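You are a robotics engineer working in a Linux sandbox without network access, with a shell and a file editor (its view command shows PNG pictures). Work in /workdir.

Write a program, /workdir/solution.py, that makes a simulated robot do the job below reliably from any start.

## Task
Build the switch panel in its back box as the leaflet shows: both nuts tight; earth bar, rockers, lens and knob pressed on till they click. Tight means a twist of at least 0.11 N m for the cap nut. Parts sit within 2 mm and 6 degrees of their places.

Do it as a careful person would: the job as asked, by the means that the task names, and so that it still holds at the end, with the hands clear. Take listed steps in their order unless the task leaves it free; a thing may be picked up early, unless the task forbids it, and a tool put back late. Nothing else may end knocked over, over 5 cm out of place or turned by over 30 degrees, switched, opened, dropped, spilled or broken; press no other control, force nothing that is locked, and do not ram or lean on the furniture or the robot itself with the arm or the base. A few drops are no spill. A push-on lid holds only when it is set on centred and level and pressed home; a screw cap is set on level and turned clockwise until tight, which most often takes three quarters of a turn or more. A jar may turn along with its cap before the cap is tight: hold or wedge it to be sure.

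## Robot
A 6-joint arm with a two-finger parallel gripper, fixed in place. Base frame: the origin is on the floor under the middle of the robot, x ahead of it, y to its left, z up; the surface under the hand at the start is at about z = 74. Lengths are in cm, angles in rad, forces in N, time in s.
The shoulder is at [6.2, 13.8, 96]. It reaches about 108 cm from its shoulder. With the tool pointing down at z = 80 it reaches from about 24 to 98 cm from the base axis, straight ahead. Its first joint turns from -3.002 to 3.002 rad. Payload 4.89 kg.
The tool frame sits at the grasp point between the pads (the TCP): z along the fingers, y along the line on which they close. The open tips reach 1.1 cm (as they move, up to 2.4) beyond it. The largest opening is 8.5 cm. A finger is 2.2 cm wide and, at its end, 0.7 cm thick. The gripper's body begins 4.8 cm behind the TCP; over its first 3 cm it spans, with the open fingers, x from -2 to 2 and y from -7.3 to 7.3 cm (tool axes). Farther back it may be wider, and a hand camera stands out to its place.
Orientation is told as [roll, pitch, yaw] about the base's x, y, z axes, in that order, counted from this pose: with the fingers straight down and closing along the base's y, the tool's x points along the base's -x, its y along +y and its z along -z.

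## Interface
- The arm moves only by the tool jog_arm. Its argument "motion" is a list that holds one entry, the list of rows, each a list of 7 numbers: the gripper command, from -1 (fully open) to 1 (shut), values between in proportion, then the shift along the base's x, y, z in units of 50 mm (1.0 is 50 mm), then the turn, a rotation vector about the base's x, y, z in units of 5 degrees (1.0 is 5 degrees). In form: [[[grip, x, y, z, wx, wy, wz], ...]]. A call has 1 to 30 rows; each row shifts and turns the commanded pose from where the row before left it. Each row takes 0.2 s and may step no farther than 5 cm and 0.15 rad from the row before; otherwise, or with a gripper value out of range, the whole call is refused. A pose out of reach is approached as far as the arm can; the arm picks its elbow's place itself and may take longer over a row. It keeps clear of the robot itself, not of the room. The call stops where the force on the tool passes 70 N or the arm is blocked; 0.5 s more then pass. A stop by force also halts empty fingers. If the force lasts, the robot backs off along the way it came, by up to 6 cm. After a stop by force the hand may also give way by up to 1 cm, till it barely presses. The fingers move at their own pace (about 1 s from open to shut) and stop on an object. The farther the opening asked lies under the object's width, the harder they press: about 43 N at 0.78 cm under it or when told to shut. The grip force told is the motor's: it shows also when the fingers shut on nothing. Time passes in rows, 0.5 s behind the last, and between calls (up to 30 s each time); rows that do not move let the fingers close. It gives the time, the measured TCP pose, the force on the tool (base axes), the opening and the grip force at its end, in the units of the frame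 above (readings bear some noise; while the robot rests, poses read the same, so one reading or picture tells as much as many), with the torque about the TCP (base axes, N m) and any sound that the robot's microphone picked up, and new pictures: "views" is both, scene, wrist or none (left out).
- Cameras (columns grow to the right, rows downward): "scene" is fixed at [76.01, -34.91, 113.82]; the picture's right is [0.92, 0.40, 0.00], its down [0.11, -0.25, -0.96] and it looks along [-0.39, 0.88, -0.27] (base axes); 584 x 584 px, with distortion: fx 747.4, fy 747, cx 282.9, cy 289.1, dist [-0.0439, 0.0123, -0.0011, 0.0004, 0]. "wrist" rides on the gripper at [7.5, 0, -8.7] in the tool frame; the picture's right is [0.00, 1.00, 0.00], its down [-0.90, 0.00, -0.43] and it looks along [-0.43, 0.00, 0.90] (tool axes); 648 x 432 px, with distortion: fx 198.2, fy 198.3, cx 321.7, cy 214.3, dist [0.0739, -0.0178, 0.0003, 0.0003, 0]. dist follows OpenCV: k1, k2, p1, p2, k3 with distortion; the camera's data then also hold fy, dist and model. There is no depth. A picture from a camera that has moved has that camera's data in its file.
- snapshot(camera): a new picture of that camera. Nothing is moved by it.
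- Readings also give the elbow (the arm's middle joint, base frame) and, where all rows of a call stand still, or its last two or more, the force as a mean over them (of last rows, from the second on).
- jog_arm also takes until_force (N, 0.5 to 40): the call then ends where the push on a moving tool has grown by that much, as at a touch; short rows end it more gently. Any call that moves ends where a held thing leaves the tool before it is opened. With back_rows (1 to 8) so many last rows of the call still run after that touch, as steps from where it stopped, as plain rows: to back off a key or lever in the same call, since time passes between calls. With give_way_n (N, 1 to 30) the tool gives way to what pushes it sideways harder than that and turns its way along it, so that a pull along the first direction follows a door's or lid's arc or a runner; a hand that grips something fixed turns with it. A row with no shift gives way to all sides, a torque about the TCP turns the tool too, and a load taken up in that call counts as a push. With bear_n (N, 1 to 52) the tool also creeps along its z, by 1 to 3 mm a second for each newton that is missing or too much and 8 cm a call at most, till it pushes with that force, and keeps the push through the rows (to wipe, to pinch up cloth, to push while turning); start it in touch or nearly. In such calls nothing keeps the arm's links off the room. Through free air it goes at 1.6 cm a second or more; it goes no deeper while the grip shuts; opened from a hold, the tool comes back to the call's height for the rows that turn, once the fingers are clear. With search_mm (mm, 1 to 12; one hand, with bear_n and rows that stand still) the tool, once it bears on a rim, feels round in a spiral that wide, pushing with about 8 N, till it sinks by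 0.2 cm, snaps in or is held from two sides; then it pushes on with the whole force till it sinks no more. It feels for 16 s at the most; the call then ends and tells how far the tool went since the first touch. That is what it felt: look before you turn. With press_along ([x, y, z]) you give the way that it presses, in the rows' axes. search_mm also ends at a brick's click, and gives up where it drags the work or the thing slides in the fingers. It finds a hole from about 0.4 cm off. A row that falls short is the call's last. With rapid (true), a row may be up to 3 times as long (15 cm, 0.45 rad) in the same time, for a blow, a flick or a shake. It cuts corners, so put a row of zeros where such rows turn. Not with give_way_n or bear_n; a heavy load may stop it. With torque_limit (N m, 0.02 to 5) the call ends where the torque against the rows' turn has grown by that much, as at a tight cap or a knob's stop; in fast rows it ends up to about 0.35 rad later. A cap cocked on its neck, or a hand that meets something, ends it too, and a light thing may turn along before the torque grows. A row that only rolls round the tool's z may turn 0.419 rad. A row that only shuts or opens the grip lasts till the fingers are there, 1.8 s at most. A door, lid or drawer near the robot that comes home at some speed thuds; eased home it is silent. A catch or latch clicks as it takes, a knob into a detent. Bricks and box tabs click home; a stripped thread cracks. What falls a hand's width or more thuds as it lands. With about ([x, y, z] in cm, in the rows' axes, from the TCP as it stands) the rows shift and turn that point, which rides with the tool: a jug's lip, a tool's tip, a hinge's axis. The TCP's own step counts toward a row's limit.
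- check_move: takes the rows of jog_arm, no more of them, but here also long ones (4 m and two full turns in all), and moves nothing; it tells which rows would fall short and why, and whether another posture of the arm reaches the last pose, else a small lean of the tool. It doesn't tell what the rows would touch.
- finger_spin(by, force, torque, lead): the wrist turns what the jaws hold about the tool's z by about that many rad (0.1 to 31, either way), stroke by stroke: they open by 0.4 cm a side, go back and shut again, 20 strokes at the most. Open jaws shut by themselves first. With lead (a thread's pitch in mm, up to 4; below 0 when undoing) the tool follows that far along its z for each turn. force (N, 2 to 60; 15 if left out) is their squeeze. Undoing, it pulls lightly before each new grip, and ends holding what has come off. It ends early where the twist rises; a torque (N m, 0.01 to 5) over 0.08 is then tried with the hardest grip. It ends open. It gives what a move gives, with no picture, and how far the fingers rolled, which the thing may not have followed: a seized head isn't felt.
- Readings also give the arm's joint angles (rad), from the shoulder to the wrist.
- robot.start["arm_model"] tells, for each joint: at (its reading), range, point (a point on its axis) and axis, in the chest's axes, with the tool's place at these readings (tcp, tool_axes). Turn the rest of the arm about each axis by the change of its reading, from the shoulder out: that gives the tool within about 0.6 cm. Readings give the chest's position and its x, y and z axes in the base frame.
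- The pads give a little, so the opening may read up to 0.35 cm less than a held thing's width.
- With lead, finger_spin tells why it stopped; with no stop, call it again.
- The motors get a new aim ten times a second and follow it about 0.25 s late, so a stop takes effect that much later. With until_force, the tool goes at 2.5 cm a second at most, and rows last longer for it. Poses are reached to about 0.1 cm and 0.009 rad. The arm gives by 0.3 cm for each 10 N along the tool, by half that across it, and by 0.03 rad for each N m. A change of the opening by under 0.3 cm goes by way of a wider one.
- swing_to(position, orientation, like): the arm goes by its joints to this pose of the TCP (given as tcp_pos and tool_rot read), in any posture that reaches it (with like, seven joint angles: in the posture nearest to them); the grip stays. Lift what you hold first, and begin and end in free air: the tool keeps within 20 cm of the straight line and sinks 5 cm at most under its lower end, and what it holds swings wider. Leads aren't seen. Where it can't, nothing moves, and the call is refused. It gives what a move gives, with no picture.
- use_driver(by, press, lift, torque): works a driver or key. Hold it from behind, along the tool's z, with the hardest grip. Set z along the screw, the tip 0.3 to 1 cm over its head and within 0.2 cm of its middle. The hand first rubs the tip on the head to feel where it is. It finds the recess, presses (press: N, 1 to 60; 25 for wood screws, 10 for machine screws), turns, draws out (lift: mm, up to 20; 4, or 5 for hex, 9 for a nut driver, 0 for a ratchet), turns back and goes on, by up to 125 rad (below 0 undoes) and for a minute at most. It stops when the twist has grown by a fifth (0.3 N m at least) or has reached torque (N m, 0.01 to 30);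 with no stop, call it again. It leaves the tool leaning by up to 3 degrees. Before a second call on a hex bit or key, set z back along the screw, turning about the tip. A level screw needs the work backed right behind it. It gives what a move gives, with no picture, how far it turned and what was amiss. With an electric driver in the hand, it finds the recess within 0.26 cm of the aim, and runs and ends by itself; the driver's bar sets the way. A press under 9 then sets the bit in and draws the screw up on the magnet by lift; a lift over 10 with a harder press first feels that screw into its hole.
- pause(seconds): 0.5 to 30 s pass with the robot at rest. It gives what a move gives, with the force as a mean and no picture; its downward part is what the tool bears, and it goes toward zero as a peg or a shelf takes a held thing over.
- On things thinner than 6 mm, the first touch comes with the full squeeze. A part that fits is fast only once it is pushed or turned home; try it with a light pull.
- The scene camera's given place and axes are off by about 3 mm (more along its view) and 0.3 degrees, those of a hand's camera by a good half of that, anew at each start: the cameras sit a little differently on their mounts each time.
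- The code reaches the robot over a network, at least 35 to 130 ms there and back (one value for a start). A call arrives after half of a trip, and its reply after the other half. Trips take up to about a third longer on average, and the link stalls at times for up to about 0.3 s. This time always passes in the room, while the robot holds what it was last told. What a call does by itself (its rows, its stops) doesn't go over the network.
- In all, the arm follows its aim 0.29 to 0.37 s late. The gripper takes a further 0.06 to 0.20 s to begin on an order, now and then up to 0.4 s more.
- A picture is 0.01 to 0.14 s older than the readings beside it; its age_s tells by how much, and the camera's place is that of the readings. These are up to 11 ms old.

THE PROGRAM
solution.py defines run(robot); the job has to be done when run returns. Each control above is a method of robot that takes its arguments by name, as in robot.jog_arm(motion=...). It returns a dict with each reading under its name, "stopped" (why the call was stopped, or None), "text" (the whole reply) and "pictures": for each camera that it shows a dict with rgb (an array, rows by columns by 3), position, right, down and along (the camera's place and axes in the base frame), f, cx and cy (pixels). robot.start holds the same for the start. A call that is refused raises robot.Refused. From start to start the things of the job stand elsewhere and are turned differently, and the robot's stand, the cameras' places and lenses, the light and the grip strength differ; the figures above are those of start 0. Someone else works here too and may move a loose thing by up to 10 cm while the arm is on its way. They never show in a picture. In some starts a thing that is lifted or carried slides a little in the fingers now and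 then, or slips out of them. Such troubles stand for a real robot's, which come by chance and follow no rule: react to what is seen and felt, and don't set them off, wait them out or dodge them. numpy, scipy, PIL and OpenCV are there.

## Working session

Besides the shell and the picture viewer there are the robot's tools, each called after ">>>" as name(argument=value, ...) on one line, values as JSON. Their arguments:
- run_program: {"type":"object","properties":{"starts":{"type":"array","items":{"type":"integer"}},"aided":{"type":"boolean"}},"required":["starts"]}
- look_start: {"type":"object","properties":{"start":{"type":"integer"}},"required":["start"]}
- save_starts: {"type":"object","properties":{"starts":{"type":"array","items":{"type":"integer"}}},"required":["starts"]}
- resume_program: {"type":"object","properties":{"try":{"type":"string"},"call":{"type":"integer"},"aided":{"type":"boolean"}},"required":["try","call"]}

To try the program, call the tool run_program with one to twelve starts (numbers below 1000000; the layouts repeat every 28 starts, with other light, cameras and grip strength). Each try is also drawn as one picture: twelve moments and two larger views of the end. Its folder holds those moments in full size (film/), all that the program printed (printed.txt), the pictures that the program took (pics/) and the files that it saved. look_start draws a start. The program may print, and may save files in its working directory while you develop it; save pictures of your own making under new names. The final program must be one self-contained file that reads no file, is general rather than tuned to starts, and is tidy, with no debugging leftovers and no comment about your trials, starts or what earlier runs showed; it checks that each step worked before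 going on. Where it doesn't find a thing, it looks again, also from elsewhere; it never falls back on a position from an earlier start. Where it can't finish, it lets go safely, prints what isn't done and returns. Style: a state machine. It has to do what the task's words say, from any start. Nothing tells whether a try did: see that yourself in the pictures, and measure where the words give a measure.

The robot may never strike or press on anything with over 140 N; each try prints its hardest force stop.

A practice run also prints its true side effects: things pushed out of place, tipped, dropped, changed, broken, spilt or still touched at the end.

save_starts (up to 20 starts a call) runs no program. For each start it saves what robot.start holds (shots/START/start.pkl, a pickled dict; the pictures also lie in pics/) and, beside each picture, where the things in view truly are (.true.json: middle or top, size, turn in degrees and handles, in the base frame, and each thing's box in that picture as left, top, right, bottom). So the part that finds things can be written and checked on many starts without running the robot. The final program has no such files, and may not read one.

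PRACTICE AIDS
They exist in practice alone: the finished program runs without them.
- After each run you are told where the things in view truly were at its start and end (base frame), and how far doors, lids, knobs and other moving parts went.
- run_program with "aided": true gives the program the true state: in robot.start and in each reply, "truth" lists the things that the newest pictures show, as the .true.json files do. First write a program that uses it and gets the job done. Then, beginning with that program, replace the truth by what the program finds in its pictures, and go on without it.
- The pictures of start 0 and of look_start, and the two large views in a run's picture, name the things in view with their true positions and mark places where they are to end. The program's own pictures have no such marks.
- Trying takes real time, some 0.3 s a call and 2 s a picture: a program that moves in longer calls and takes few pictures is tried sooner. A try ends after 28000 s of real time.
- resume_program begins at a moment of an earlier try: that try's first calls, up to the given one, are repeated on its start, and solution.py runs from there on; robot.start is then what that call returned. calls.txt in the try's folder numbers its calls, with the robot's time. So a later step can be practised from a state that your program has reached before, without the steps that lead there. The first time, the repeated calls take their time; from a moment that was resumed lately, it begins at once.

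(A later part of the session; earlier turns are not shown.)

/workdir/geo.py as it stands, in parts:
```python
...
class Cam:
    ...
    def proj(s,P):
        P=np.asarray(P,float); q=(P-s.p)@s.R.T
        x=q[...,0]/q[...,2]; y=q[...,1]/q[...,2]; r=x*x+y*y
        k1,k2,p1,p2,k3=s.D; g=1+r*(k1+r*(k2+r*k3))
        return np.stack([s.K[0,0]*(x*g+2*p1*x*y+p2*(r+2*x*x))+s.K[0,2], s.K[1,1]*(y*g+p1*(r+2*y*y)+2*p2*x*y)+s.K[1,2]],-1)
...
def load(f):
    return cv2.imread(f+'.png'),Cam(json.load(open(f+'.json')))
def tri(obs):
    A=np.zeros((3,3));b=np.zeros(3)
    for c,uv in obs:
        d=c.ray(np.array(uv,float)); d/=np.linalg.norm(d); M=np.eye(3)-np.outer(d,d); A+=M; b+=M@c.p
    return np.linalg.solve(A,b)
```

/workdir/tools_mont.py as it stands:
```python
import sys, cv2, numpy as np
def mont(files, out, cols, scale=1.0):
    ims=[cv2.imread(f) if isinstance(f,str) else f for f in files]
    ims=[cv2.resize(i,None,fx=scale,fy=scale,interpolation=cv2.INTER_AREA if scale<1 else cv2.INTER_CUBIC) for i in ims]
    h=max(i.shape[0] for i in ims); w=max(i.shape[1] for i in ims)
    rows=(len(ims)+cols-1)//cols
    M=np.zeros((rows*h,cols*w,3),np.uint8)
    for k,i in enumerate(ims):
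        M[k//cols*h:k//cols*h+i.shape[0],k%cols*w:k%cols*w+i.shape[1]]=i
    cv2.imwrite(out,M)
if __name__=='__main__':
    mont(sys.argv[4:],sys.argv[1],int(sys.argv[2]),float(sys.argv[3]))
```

```bash
cd /workdir; cut -c1-110 runs/006_start0/printed.txt | sed -n 1,66p | sed 's/  */ /g; s/F \[.*\] w/w/'; ls runs/006_start0/pics | grep png | tr '\n' ' '; cat > tmp/crop.py <<'E'
import sys; sys.path.insert(0,'.')
from geo import *
from tools_mont import mont
import glob
fs=sorted(glob.glob('runs/006_start0/pics/*_wrist.png'))[-12:]
ims=[]
for f in fs:
    im=cv2.imread(f); ims.append(cv2.resize(im[185:315,257:387],(480,480),interpolation=cv2.INTER_CUBIC))
mont(ims,'tmp/m.png',4)
E
python3 tmp/crop.py
```

```text
go [38.5 65.5 94. ] err [-0.19 0.08 -0.09] [-0.002, 0.005, 0.785] w 8.53 0.0 t 3.7
go [38.5 65.5 86. ] err [-0.19 0.13 -0.04] [-0.002, 0.005, 0.785] w 8.53 0.0 t 4.7
go [38.5 65.5 86. ] err [-0.2 0.11 -0.03] [-0.002, 0.005, 0.785] w 8.53 0.1 t 6.2
go [38.5 65.5 86. ] err [-0.2 0.11 -0.04] [-0.002, 0.005, 0.785] w 8.53 0.1 t 7.7
go [38.5 65.5 86. ] err [-0.2 0.11 -0.04] [-0.002, 0.005, 0.785] w 8.53 0.0 t 9.1
go [38.55 65.5 86. ] err [-0.07 0.06 -0.05] [-0.002, 0.005, 0.785] w 8.53 0.1 t 10.2
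go [38.6 65.5 86. ] err [-0.05 0.11 -0.04] [-0.002, 0.005, 0.785] w 8.53 0.0 t 11.2
go [38.65 65.5 86. ] err [-0.05 0. -0.05] [-0.002, 0.005, 0.785] w 8.53 0.1 t 12.3
go [38.7 65.5 86. ] err [ 0.02 0.06 -0.04] [-0.002, 0.005, 0.785] w 8.53 0.1 t 13.3
go [38.65 65.5 86. ] err [-0.06 0.01 -0.03] [-0.002, 0.005, 0.785] w 8.53 0.1 t 14.4
go [38.6 65.5 86. ] err [ 0. 0.01 -0.03] [-0.002, 0.005, 0.785] w 8.53 0.1 t 15.4
go [38.55 65.5 86. ] err [-0.07 -0.02 -0.03] [-0.002, 0.005, 0.785] w 8.53 0.1 t 16.5
go [38.5 65.5 86. ] err [-0.02 -0.02 -0.03] [-0.002, 0.005, 0.785] w 8.53 0.1 t 17.5
go [38.5 65.55 86. ] err [-0.02 -0.07 -0.03] [-0.002, 0.005, 0.785] w 8.53 0.1 t 18.6
go [38.5 65.6 86. ] err [ 0.07 0.01 -0.03] [-0.002, 0.005, 0.785] w 8.53 0.0 t 19.6
go [38.5 65.65 86. ] err [ 0.07 -0.04 -0.03] [-0.002, 0.005, 0.785] w 8.53 0.0 t 20.7
go [38.5 65.7 86. ] err [ 0.03 0. -0.04] [-0.002, 0.005, 0.785] w 8.53 0.0 t 21.7
go [38.5 65.65 86. ] err [ 0.03 0.05 -0.03] [-0.002, 0.005, 0.785] w 8.53 0.0 t 22.8
go [38.5 65.6 86. ] err [ 0. -0.01 -0.02] [-0.002, 0.005, 0.785] w 8.53 0.1 t 23.8
go [38.5 65.55 86. ] err [ 0. 0.04 -0.02] [-0.002, 0.005, 0.785] w 8.53 0.0 t 24.9
go [38.5 65.5 86. ] err [ 0. 0.09 -0.02] [-0.002, 0.005, 0.785] w 8.53 0.1 t 25.9
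go [38.5 65.5 85.95] err [0. 0.09 0.03] [-0.002, 0.005, 0.785] w 8.53 0.1 t 27.0
go [38.5 65.5 85.9] err [-0.01 0.09 -0.02] [-0.002, 0.005, 0.785] w 8.53 0.1 t 28.1
go [38.5 65.5 85.85] err [0.01 0.02 0.03] [-0.002, 0.005, 0.785] w 8.53 0.0 t 29.1
go [38.5 65.5 85.8] err [-0.02 0.08 -0.02] [-0.002, 0.005, 0.785] w 8.53 0.1 t 30.1
go [38.5 65.5 85.85] err [ 0.07 0.14 -0.07] [-0.002, 0.005, 0.785] w 8.53 0.0 t 31.2
go [38.5 65.5 85.9] err [ 0.07 0.11 -0.01] [-0.002, 0.005, 0.785] w 8.53 0.0 t 32.3
go [38.5 65.5 85.95] err [-0.01 0.08 -0.06] [-0.002, 0.005, 0.785] w 8.53 0.1 t 33.3
go [38.5 65.5 86. ] err [ 0.01 0.02 -0.01] [-0.002, 0.005, 0.785] w 8.53 0.0 t 34.4
go [38.5 65.5 85.5] err [ 0.02 0.01 -0.04] [-0.002, 0.005, 0.785] w 8.53 0.1 t 35.2
go [38.5 65.5 85. ] err [ 0.02 -0.01 -0.05] [-0.002, 0.005, 0.785] w 8.53 0.0 t 36.1
go [38.5 65.5 84.5] err [ 0.04 0. -0.06] [-0.002, 0.005, 0.785] w 8.53 0.1 t 36.9
go [38.5 65.5 84. ] err [ 0.02 0. -0.08] [-0.002, 0.005, 0.785] w 8.53 0.1 t 37.8
go [38.5 65.5 83.5] err [ 0.03 0.03 -0.11] [-0.002, 0.005, 0.785] w 8.53 0.0 t 38.6
go [38.5 65.5 83. ] err [ 0.04 0.01 -0.05] [-0.002, 0.005, 0.785] w 8.53 0.2 t 39.5
go [38.5 65.5 88. ] err [0. 0. 0.07] [0.0, 0.0, 0.785] w 8.53 0.0 t 40.5
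go [38.5 65.5 88. ] err [-0.01 0. 0.08] [0.0, 0.002, 0.785] w 8.53 0.1 t 41.8
go [38.5 65.5 88. ] err [0. 0. 0.08] [0.0, 0.002, 0.785] w 7.43 0.0 t 43.3
go [38.5 65.5 88. ] err [0. 0. 0.08] [0.0, 0.002, 0.785] w 6.44 0.1 t 44.9
go [38.5 65.5 88. ] err [0. 0. 0.08] [0.0, 0.002, 0.785] w 5.32 0.0 t 46.4
go [38.5 65.5 88. ] err [-0.01 0. 0.08] [0.0, 0.002, 0.785] w 4.24 0.0 t 47.9
go [38.5 65.5 88. ] err [0. 0. 0.08] [0.0, 0.002, 0.785] w 3.26 0.0 t 49.4
go [38.5 65.5 88. ] err [-0.01 0. 0.08] [0.0, 0.002, 0.785] w 2.09 0.1 t 51.0
go [38.5 65.5 88. ] err [0. 0. 0.08] [0.0, 0.002, 0.785] w 1.0 0.1 t 52.7
go [38.5 65.5 88. ] err [-0.01 0. 0.08] [0.0, 0.002, 0.785] w 0.0 32.6 t 54.4
go [38.5 65.5 88. ] err [0. 0. 0.08] [0.0, 0.002, 0.785] w 8.56 0.0 t 56.5
go [38.5 65.5 82.5] err [-0.1 -0.04 0.11] [0.0, 0.002, 0.785] w 8.56 0.1 t 57.7
go [38.5 65.5 82.5] err [-0.02 0.03 0. ] [0.0, 0.0, 1.569] w 8.56 0.2 t 59.8
go [38.5 65.5 82.5] err [ 0. 0.05 -0.04] [0.001, 0.0, 2.358] w 8.56 0.0 t 61.9
go [38.5 65.5 83. ] err [ 0.01 0.04 -0.01] [0.002, 0.0, 3.138] w 8.56 0.1 t 64.1
go [38.5 65.5 83. ] err [0.01 0.05 0. ] [0.002, 0.0, -2.796] w 8.56 0.1 t 65.6
go [38.5 65.5 82.5] err [ 0.06 0. -0.07] [0.0, 0.0, 2.354] w 8.56 0.2 t 68.2
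go [38.5 65.5 82.5] err [-0.02 -0.03 -0.04] [-0.002, 0.0, 0.787] w 8.56 0.0 t 71.5
go [38.5 65.5 82.5] err [-0.03 0.05 -0.03] [-0.002, 0.0, 0.0] w 8.56 0.1 t 73.6
go [38.5 65.5 82.5] err [-0.03 0.06 -0.11] [-0.003, -0.002, -0.784] w 8.56 0.0 t 75.7
go [38.5 65.5 83. ] err [ 0.03 0.07 -0.11] [-0.003, 0.0, -1.569] w 8.56 0.1 t 77.8
go [38.5 65.5 82.5] err [-0.01 0. -0.12] [-0.002, 0.0, -0.785] w 8.56 0.0 t 79.8
go [38.5 65.5 82.5] err [-0.05 -0.01 -0.07] [-0.002, 0.0, 0.0] w 8.56 0.1 t 81.9
go [38.5 65.5 82.5] err [0.04 0.07 0.02] [0.0, 0.0, 0.784] w 8.56 0.0 t 84.0
go [38.5 65.5 82.5] err [-0.05 -0.01 -0.03] [0.0, -0.436, 0.783] w 8.56 0.0 t 85.6
go [38.5 65.5 82.5] err [-0.02 0.03 -0.07] [-0.002, -0.783, 0.787] w 8.56 0.1 t 87.1
go [38.5 65.5 82.5] err [ 0.01 -0.01 -0.06] [0.002, 0.347, 0.784] w 8.56 0.2 t 89.8
go [38.5 65.5 86. ] err [ 0.03 0.11 -0.09] [0.0, -0.002, 0.783] w 8.56 0.1 t 91.0
go [45.57 61.26 82. ] err [0.05 0.07 0.04] [0.0, -0.002, 0.783] w 8.56 0.1 t 92.5
go [34.26 72.57 82. ] err [ 0.01 -0.15 0.03] [-0.002, -0.002, 0.783] w 8.56 0.1 t 94.2
go [38.5 65.5 86. ] err [-0.03 0.01 -0.02] [0.002, -0.003, 0.783] w 8.56 0.1 t 95.4
000_scene.png 000_wrist.png 044_scene.png 044_wrist.png 045_wrist.png 046_wrist.png 047_wrist.png 048_scene.png 048_wrist.png 049_wrist.png 050_wrist.png 051_wrist.png 052_scene.png 052_wrist.png 054_wrist.png 055_wrist.png 057_wrist.png 058_wrist.png 059_wrist.png 061_wrist.png 062_wrist.png 064_wrist.png 065_wrist.png 066_wrist.png 068_wrist.png 069_wrist.png 070_wrist.png 072_wrist.png 073_wrist.png 074_wrist.png 077_wrist.png 078_wrist.png 081_wrist.png 082_wrist.png 083_wrist.png 087_wrist.png 094_wrist.png 100_wrist.png 106_wrist.png 113_wrist.png 119_wrist.png 125_wrist.png 131_wrist.png 137_wrist.png 143_wrist.png 148_wrist.png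 154_wrist.png 160_wrist.png 
```

View /workdir/tmp/m.png

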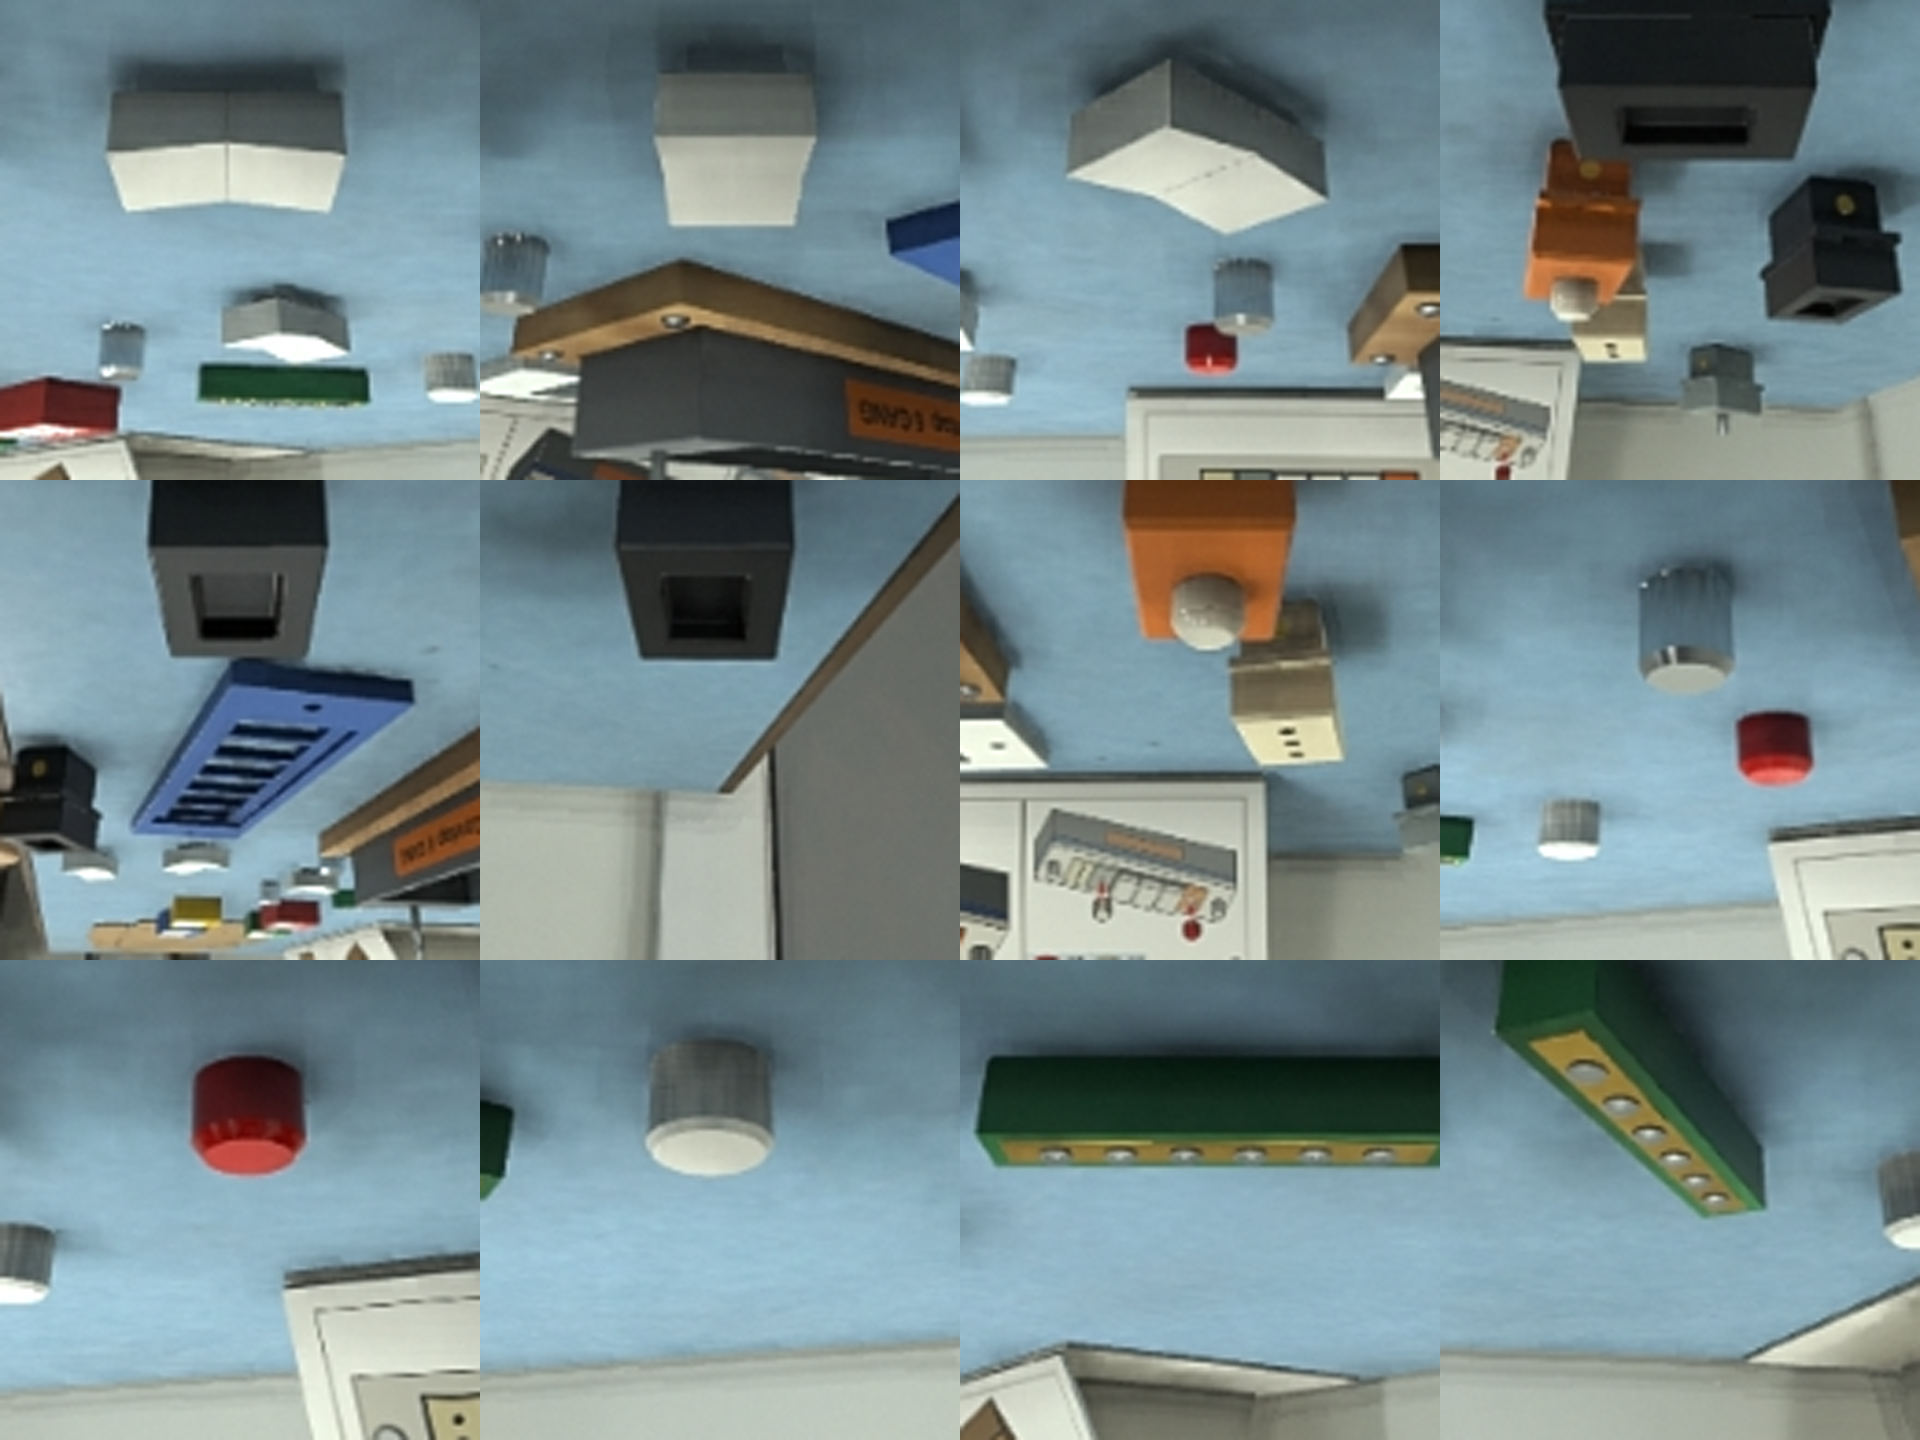

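```bash
cd /workdir; python3 - <<'E'
import cv2,numpy as np
from tools_mont import mont
d='runs/006_start0/pics/'
ims=[]
for k in (44,48,50,52):
    im=cv2.imread(d+'%03d_wrist.png'%k)[200:400,190:450]
    im=(255*(im/255.)**0.6).astype(np.uint8)
    ims.append(cv2.resize(im,(648,498),interpolation=cv2.INTER_CUBIC))
for k in (57,68,69,77,78): ims.append(cv2.imread(d+'%03d_wrist.png'%k))
mont(ims,'tmp/m.png',3)
E
```

```text
(no output)
```

View /workdir/tmp/m.png

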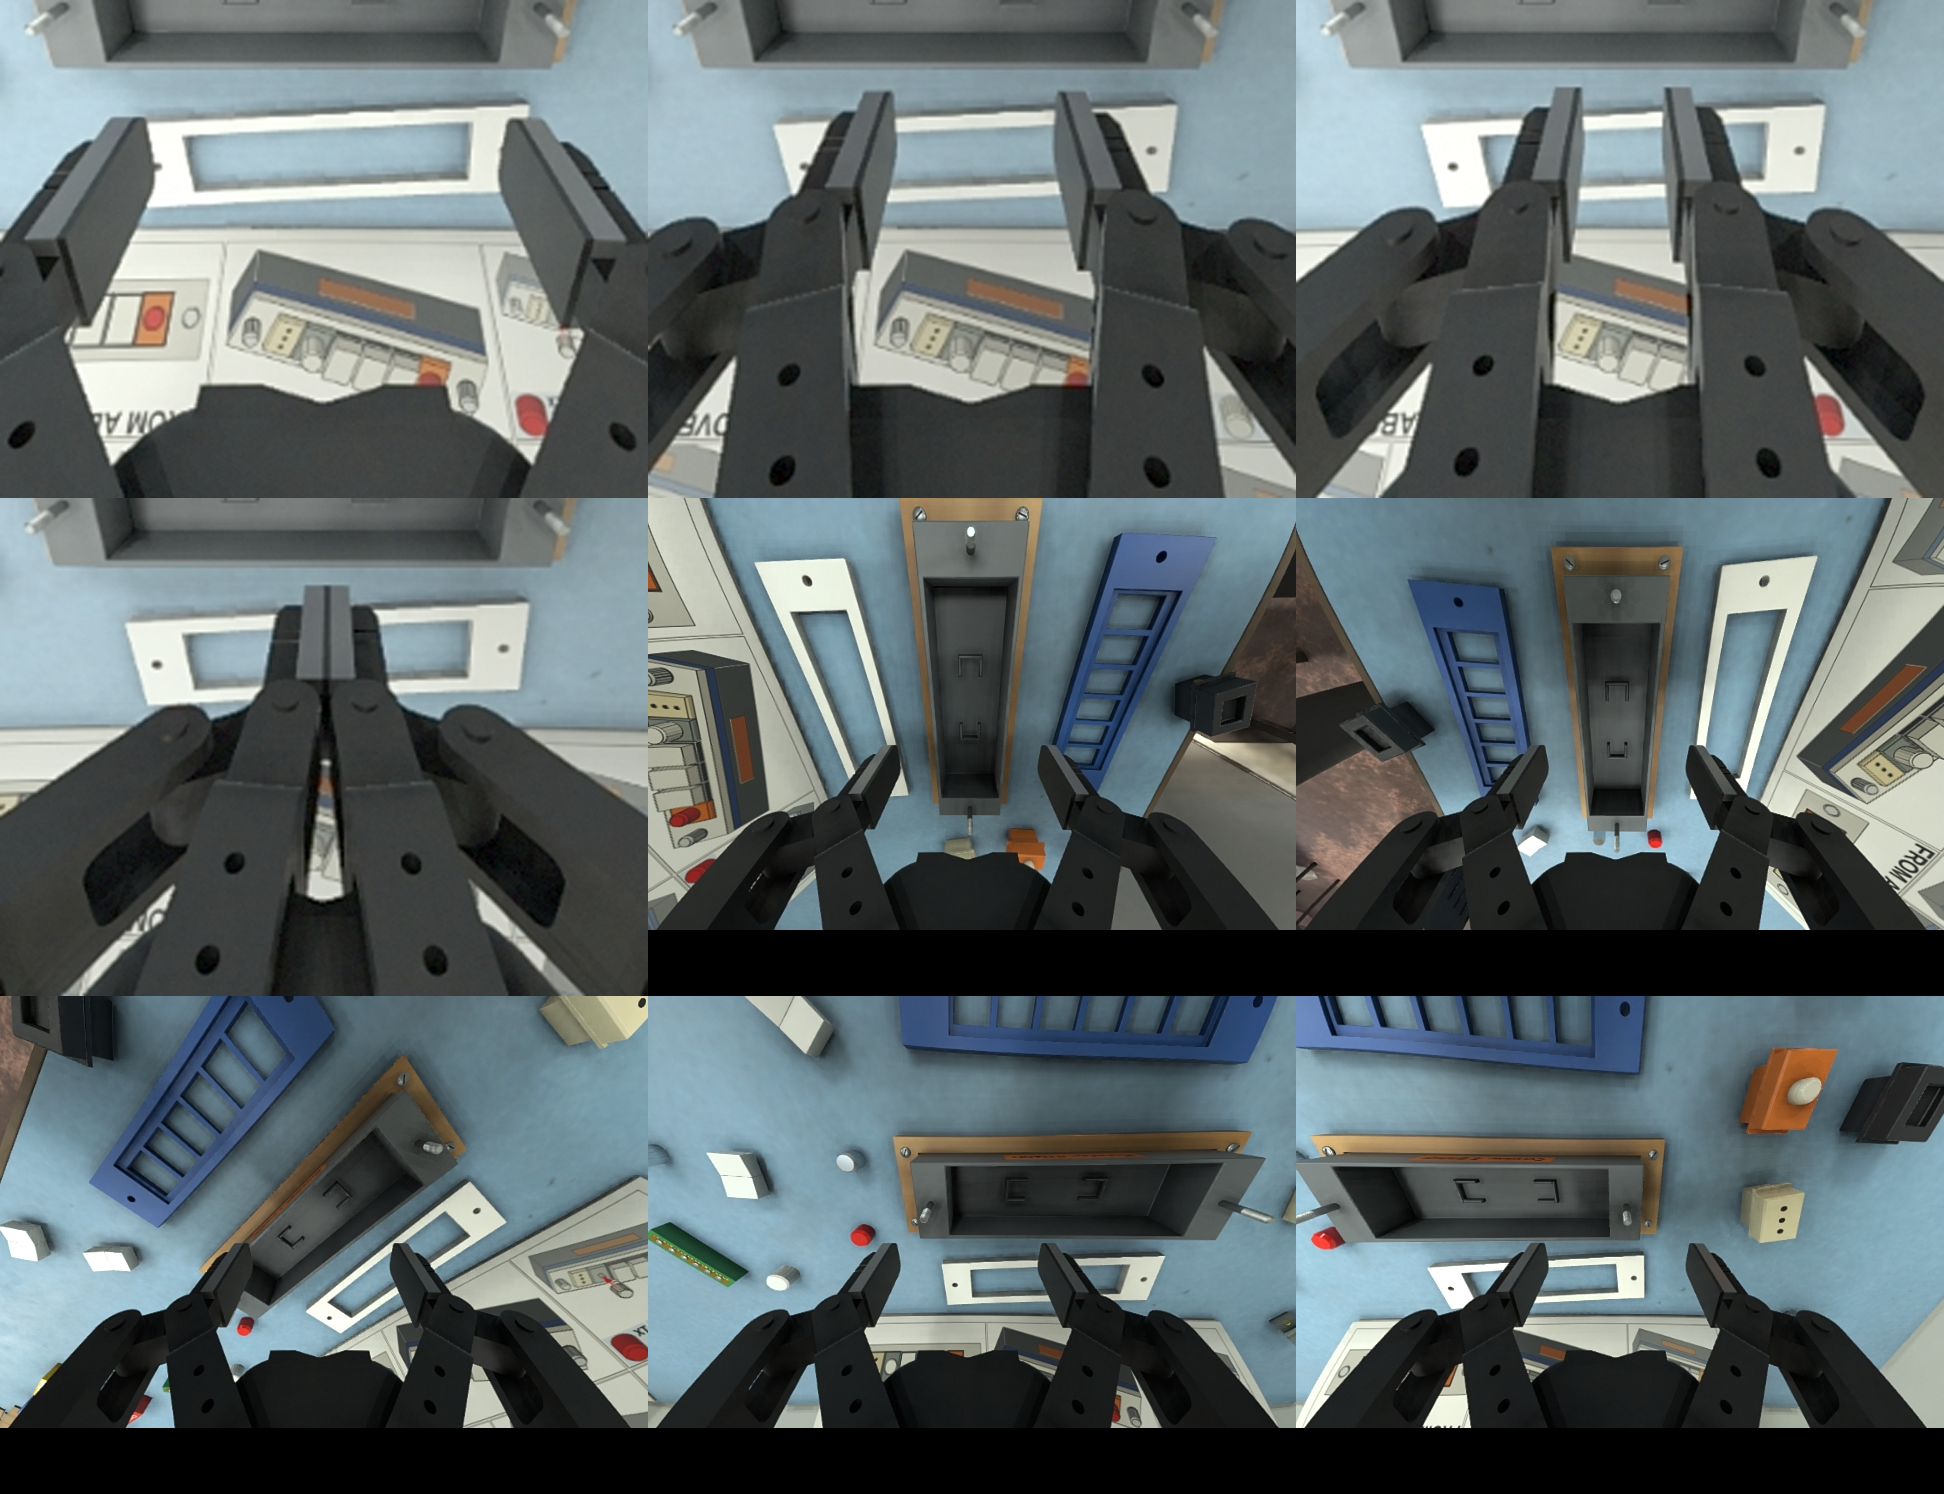

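```bash
cd /workdir; python3 -c "
from geo import *
np.set_printoptions(precision=2,suppress=True)
C={k:load('runs/006_start0/pics/%03d_wrist'%k)[1] for k in (57,68,69,77,78)}
o={57:(648,498),68:(1296,498),69:(0,996),77:(648,996),78:(1296,996)}
def T(*a):
    p=tri([(C[k],(x-o[k][0],y-o[k][1])) for k,x,y in a]); return np.array([(p[0]-p[1])*.7071,(p[0]+p[1])*.7071,p[2]])
print('corner',T((77,1266,1156),(78,1641,1157),(68,1664,576)),T((77,1216,1239),(78,1640,1240)),T((77,920,1239),(78,1344,1240),(57,913,521)))
print('cavity',T((77,947,1166),(78,1327,1164),(57,1019,577)),T((77,950,1235),(78,1373,1236),(57,923,577)),T((77,1216,1162),(78,1609,1163)))
print('wood',T((77,893,1136),(78,1311,1135)),T((77,1252,1131),(78,1665,1139),(68,1551,547)))
print('clip',T((77,1007,1179),(78,1458,1179),(57,983,655)),T((77,1007,1202),(78,1462,1203),(57,958,655)),T((77,1109,1178),(78,1558,1180),(68,1606,681)),T((77,1028,1179),(78,1480,1179)))
print('stud',T((77,923,1219),(57,971,532)),T((77,1268,1218),(78,1627,1220),(68,1616,594)))
print('floor',T((77,1171,1218),(78,1600,1218)))
"

```

```text
corner [-28.35  72.3   78.47] [-28.64  76.55  78.05] [-7.48 76.4  78.17]
cavity [-9.72 70.97 78.24] [-9.69 76.09 78.19] [-26.38  70.98  77.59]
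wood [-5.5  69.61 75.1 ] [-30.28  69.56  75.4 ]
clip [-14.23  72.71  75.06] [-14.23  74.6   75.49] [-21.98  72.7   75.3 ] [-15.87  72.83  74.91]
stud [-8.51 73.56 80.59] [-27.47  73.56  80.39]
floor [-25.59  75.1   77.41]
```

```bash
cd /workdir; cat > ba.py <<'E'
import glob, json, cv2, numpy as np
from scipy.spatial.transform import Rotation as Rot
from scipy.optimize import least_squares
from geo import *
class Sh:
    def __init__(s): s.P=[]; s.T=[]; s.boxes=[]; s.limbs=[]; s.cyl=[]
    def line(s,a,b,n):
        a=np.array(a,float); b=np.array(b,float); t=(np.arange(n)+1)/(n+1)
        s.P.append(a+t[:,None]*(b-a)); s.T.append(np.tile((b-a)/np.linalg.norm(b-a),(n,1)))
    def rect(s,hx,hy,z,nx,ny,cx=0,cy=0):
        for k in (-1,1):
            if nx: s.line([cx-hx,cy+k*hy,z],[cx+hx,cy+k*hy,z],nx)
            if ny: s.line([cx+k*hx,cy-hy,z],[cx+k*hx,cy+hy,z],ny)
    def posts(s,hx,hy,z0,z1,n):
        for a in (-1,1):
            for b in (-1,1): s.line([a*hx,b*hy,z0],[a*hx,b*hy,z1],n)
    def circ(s,r,z,n,cx=0,cy=0):
        a=np.arange(n)*2*np.pi/n
        s.P.append(np.c_[cx+r*np.cos(a),cy+r*np.sin(a),z+0*a]); s.T.append(np.c_[-np.sin(a),np.cos(a),0*a])
    def box(s,hx,hy,z0,z1,cx=0,cy=0): s.boxes.append([[cx-hx,cy-hy,z0],[cx+hx,cy+hy,z1]])
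    def frame(s,ox,oy,ix,iy,z0,z1):
        for k in (-1,1):
            s.box(ox,(oy-iy)/2,z0,z1,0,k*(oy+iy)/2); s.box((ox-ix)/2,oy,z0,z1,k*(ox+ix)/2,0)
    def rod(s,r,z0,z1,n,cx=0,cy=0):
        s.limbs.append((cx,cy,r,z0,z1,n)); s.cyl.append((cx,cy,r,z0,z1))
    def samples(s,eye):
        P=list(s.P); T=list(s.T)
        for cx,cy,r,z0,z1,n in s.limbs:
            d=eye[:2]-[cx,cy]; L=max(np.linalg.norm(d),r*1.01); a0=np.arctan2(d[1],d[0]); b=np.arccos(r/L)
            zz=z0+(z1-z0)*(np.arange(n)+1)/(n+1)
            for a in (a0-b,a0+b):
                P.append(np.c_[cx+r*np.cos(a)+0*zz,cy+r*np.sin(a)+0*zz,zz]); T.append(np.tile([0,0,1.],(n,1)))
        return np.vstack(P),np.vstack(T)
    def hidden(s,P,eye,eps=0.02):
        D=eye-P; D=np.where(abs(D)<1e-9,1e-9,D); h=np.zeros(len(P),bool)
        for lo,hi in np.array(s.boxes).reshape(-1,2,3):
            a=(lo+eps-P)/D; b=(hi-eps-P)/D
            h|=np.maximum(np.minimum(a,b).max(1),0)<np.minimum(np.maximum(a,b).min(1),1)
        for cx,cy,r,z0,z1 in s.cyl:
            a=(z0+eps-P[:,2])/D[:,2]; b=(z1-eps-P[:,2])/D[:,2]; t0=np.maximum(np.minimum(a,b),0); t1=np.minimum(np.maximum(a,b),1)
            q=P[:,:2]-[cx,cy]; t=np.clip(-(q*D[:,:2]).sum(1)/(D[:,:2]**2).sum(1),t0,t1)
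            h|=(t0<t1)&(np.linalg.norm(q+t[:,None]*D[:,:2],axis=1)<r-eps)
        return h
def rz(a): c,s=np.cos(a),np.sin(a); return np.array([[c,-s,0],[s,c,0],[0,0,1]])
def adj(c,m):
    import copy; d=copy.copy(c); d.p=c.p+c.R.T@m[:3]; d.R=Rot.from_rotvec(m[3:6]).as_matrix().T@c.R
    if len(m)>6:
        d.K=c.K.copy(); d.K[0,0]*=1+m[6]; d.K[1,1]*=1+m[6]; d.K[0,2]+=m[7]; d.K[1,2]+=m[8]
    return d
HAND=np.array([[0,432],[90,318],[135,308],[165,305],[205,262],[232,243],[254,243],[256,280],[235,380],[265,352],[380,352],[408,380],[385,280],[388,243],[410,243],[440,262],[480,305],[510,308],[555,318],[648,432]])
HM=np.zeros((432,648),np.uint8); cv2.fillPoly(HM,[HAND],1); HM=cv2.dilate(HM,np.ones((7,7),np.uint8))
def measure(im,uv,nrm,rng):
    o=np.arange(-rng-1,rng+1.01,.25); tg=np.c_[-nrm[:,1],nrm[:,0]]
    pr=0
    for t in (-1,0,1):
        q=(uv[:,None]+o[None,:,None]*nrm[:,None]+t*tg[:,None]).astype(np.float32)
        pr=pr+cv2.remap(im,q[...,0],q[...,1],cv2.INTER_CUBIC)/3
    g=np.linalg.norm(pr[:,4:]-pr[:,:-4],axis=2); oo=o[2:-2]
    pk=(g[:,1:-1]>=g[:,:-2])&(g[:,1:-1]>g[:,2:]); sc=np.where(pk,g[:,1:-1]*np.exp(-.5*(oo[1:-1]/rng)**2*2),0)
    i=sc.argmax(1)+1; k=np.arange(len(uv)); a,b,c=g[k,i-1],g[k,i],g[k,i+1]
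    return oo[i]+.25*.5*(a-c)/np.minimum(a-2*b+c,-1e-6),np.where(sc.max(1)>0,b,0)
def solve(views,objs,par,free,rngs=(5,3,2,1.5,1.2),maxd=30,verbose=True):
    # objs: name -> builder(par) ; pose in par name.x/y/z/a
    par=dict(par)
    def world(par,name,sh,c):
        R=rz(par[name+'.a']); t=np.array([par[name+'.x'],par[name+'.y'],par[name+'.z']])
        eye=R.T@(c.p-t); P,T=sh.samples(eye); return P@R.T+t,T@R.T,P,eye
    cams=lambda par:[adj(c,np.array([par['m%d'%i] for i in range(9)])) for im,c in views]
    F=[im.astype(np.float32) for im,c in views]
    for rng in rngs:
        obs=[]; C=cams(par); S={n:b(par) for n,b in objs.items()}
        for n,sh in S.items():
            for k,c in enumerate(C):
                W,T,P,eye=world(par,n,sh,c); q=(W-c.p)@c.R.T
                ok=(q[:,2]>2)&(np.hypot(q[:,0],q[:,1])<1.9*q[:,2])&(np.linalg.norm(q,axis=1)<maxd)
                if not ok.any(): continue
                ok&=~sh.hidden(P,eye)
                for n2,s2 in S.items():
                    if n2!=n:
                        R=rz(par[n2+'.a']); t=np.array([par[n2+'.x'],par[n2+'.y'],par[n2+'.z']]); ok&=~s2.hidden((W-t)@R,R.T@(c.p-t),-.05)
                uv=c.proj(W); ok&=(uv>6).all(1)&(uv<[641,425]).all(1)
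                i=np.nonzero(ok)[0]; i=i[HM[uv[i,1].astype(int),uv[i,0].astype(int)]==0]
                if len(i)<4: continue
                tg=c.proj(W[i]+T[i]*.01)-uv[i]; tg/=np.linalg.norm(tg,axis=1)[:,None]; nr=np.c_[tg[:,1],-tg[:,0]]
                off,g=measure(F[k],uv[i],nr,rng); m=g>6
                obs.append((n,k,i[m],uv[i][m]+nr[m]*off[m,None],nr[m],np.sqrt(np.minimum(g[m],40)/40)))
        def res(x,raw=False):
            p=dict(par); p.update(zip(free,x)); C=cams(p); S={n:b(p) for n,b in objs.items()}
            return np.concatenate([((C[k].proj(world(p,n,S[n],C[k])[0][i])-e)*nr).sum(1)*(1 if raw else w) for n,k,i,e,nr,w in obs]+[(x-[par[f] for f in free])*1.0*np.array([0.1 if f in('m7','m8') else 1 for f in free])])
        r=least_squares(res,[par[f] for f in free],loss='cauchy',f_scale=max(.25,rng/6),x_scale='jac',max_nfev=8)
        if verbose: print(rng,len(r.fun),np.median(abs(res(r.x,True))))
        par.update(zip(free,r.x))
    sd=np.sqrt(np.diag(np.linalg.pinv(r.jac.T@r.jac)))*.3
    print(', '.join('%s %.3f(%.3f)'%(f,par[f]*(57.3 if f.endswith('.a') or f in('m3','m4','m5') else 1),s) for f,s in zip(free,sd)))
    def draw(k,sc=3):
        c=cams(par)[k]; im=cv2.resize(views[k][0],None,fx=sc,fy=sc,interpolation=cv2.INTER_CUBIC)
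        for n,kk,i,e,nr,w in obs:
            if kk==k:
                for p in c.proj(world(par,n,objs[n](par),c)[0][i]): cv2.circle(im,tuple(int(v) for v in ((p+.5)*sc-.5).round()),1,(0,0,255),-1)
        return im
    return par,draw,obs,res,r
E
cat > shapes.py <<'E'
from ba import *
def box(p):
    s=Sh(); s.rect(p['wx'],p['wy'],p['wz'],24,8); s.box(p['wx'],p['wy'],0,p['wz']); 
    s.rect(p['bx'],p['by'],p['bz'],24,8); s.rect(p['cx'],p['cy'],p['bz'],20,8); s.frame(p['bx'],p['by'],p['cx'],p['cy'],p['wz'],p['bz'])
    s.rect(p['bx'],p['by'],p['wz'],20,6); s.rect(p['cx'],p['cy'],p['fz'],16,6)
    for k in (-1,1):
        s.rod(p['sr'],p['bz'],p['sz'],6,k*p['sx']); s.circ(p['sr2'],p['sz'],8,k*p['sx'])
        for j in (-1,1):
            s.line([k*p['k0'],j*p['ky'],p['kz']],[k*p['kx'],j*p['ky'],p['kz']],5)
        s.line([k*p['kx'],-p['ky'],p['kz']],[k*p['kx'],p['ky'],p['kz']],5)
    return s
def plate(p,n):
    s=Sh(); s.rect(p[n+'x'],p[n+'y'],p[n+'z'],24,8); s.rect(p[n+'wx'],p[n+'wy'],p[n+'z'],20,6); s.frame(p[n+'x'],p[n+'y'],p[n+'wx'],p[n+'wy'],0,p[n+'z'])
    for k in (-1,1): s.circ(p[n+'hr'],p[n+'z'],12,k*p[n+'hx'])
    return s
def cover(p): return plate(p,'p')
def grid(p):
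    s=plate(p,'g')
    for i in range(6): s.rect(p['ox'],p['oy'],p['oz'],4,6,(i-2.5)*p['pitch'])
    return s
P0=dict(wx=12.3,wy=4.0,wz=1.2,bx=10.7,by=2.9,bz=4.2,cx=8.3,cy=2.6,fz=1.4,sr=.25,sr2=.25,sz=6.5,sx=9.5,k0=2.3,kx=3.85,ky=.92,kz=1.8,
 px=10.7,py=2.9,pz=.8,pwx=7.85,pwy=2.05,phr=.3,phx=9.5,gx=10.7,gy=2.9,gz=.8,gwx=7.85,gwy=2.25,ghr=.3,ghx=9.5,ox=1.1,oy=1.6,oz=.4,pitch=2.6)
P0.update({'m%d'%i:0. for i in range(9)})
def setpose(P,n,x,y,a): P.update({n+'.x':x,n+'.y':y,n+'.z':74.,n+'.a':np.radians(a)})
E
cat > tmp/b1.py <<'E'
import sys; sys.path.insert(0,'.')
from shapes import *
import pickle
V=[load('runs/006_start0/pics/%03d_wrist'%k) for k in (54,55,57,58,59,61,62,64,65,66,68,69,70,72,73,74,77,78,81,82,83,87)]
P=dict(P0); setpose(P,'box',(-18+73.6)*.7071,(18+73.6)*.7071,-45); setpose(P,'grid',31.2,56.4,-48); setpose(P,'cover',45.8,72.8,-42)
O=dict(box=box,grid=grid,cover=cover)
pose=[n+'.'+k for n in O for k in 'xya']; m=['m%d'%i for i in range(6)]
P,draw,*_=solve(V,O,P,pose+m+['wx','wy','wz','bz','cx','cy'],rngs=(8,5,3))
dims=[k for k in P0 if k[0]!='m' and k not in('k0','pz')]
P,draw,*_=solve(V,O,P,pose+m+dims,rngs=(4,3,2,1.5,1.2))
pickle.dump(P,open('tmp/P.pkl','wb'))
cv2.imwrite('tmp/m.png',np.vstack([draw(16)[:900],draw(2)[:1000]]))
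E
time python3 tmp/b1.py
```

```text
8 10279 0.7148564279244647
5 10350 0.5154274491904476
3 10217 0.4224088153839281
box.x 39.284(0.001), box.y 64.702(0.001), box.a -45.037(0.000), grid.x 31.220(0.002), grid.y 56.412(0.001), grid.a -48.212(0.000), cover.x 45.869(0.002), cover.y 72.817(0.002), cover.a -41.585(0.000), m0 0.095(0.003), m1 -0.198(0.002), m2 -0.042(0.001), m3 -0.163(0.000), m4 -0.134(0.000), m5 -0.039(0.000), wx 12.490(0.003), wy 4.084(0.001), wz 1.172(0.003), bz 3.983(0.002), cx 8.415(0.002), cy 2.610(0.001)
4 10329 0.24791125367982575
3 9860 0.21960650023631495
2 9330 0.20586530154644808
1.5 9322 0.20239302672011839
1.2 9305 0.2014572729909152
box.x 39.286(0.001), box.y 64.708(0.001), box.a -45.012(0.000), grid.x 31.221(0.002), grid.y 56.416(0.002), grid.a -48.200(0.000), cover.x 45.868(0.002), cover.y 72.819(0.002), cover.a -41.581(0.000), m0 0.087(0.003), m1 -0.165(0.003), m2 -0.061(0.003), m3 -0.091(0.000), m4 -0.125(0.000), m5 -0.053(0.000), wx 12.495(0.004), wy 4.085(0.002), wz 1.191(0.004), bx 10.649(0.003), by 2.899(0.002), bz 4.010(0.003), cx 8.424(0.003), cy 2.611(0.002), fz 0.584(0.300), sr 0.232(0.002), sr2 0.142(0.003), sz 6.474(0.005), sx 9.592(0.003), kx 3.828(0.300), ky 0.854(0.300), kz 1.105(0.300), px 10.690(0.004), py 2.891(0.002), pwx 7.852(0.004), pwy 1.988(0.002), phr 0.296(0.003), phx 9.599(0.004), gx 10.689(0.003), gy 2.883(0.001), gz 0.806(0.004), gwx 7.862(0.003), gwy 2.282(0.002), ghr 0.292(0.002), ghx 9.602(0.003), ox 1.107(0.001), oy 1.652(0.002), oz 0.484(0.004), pitch 2.599(0.001)
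real	1m11.438s
user	1m16.025s
sys	0m0.793s
```

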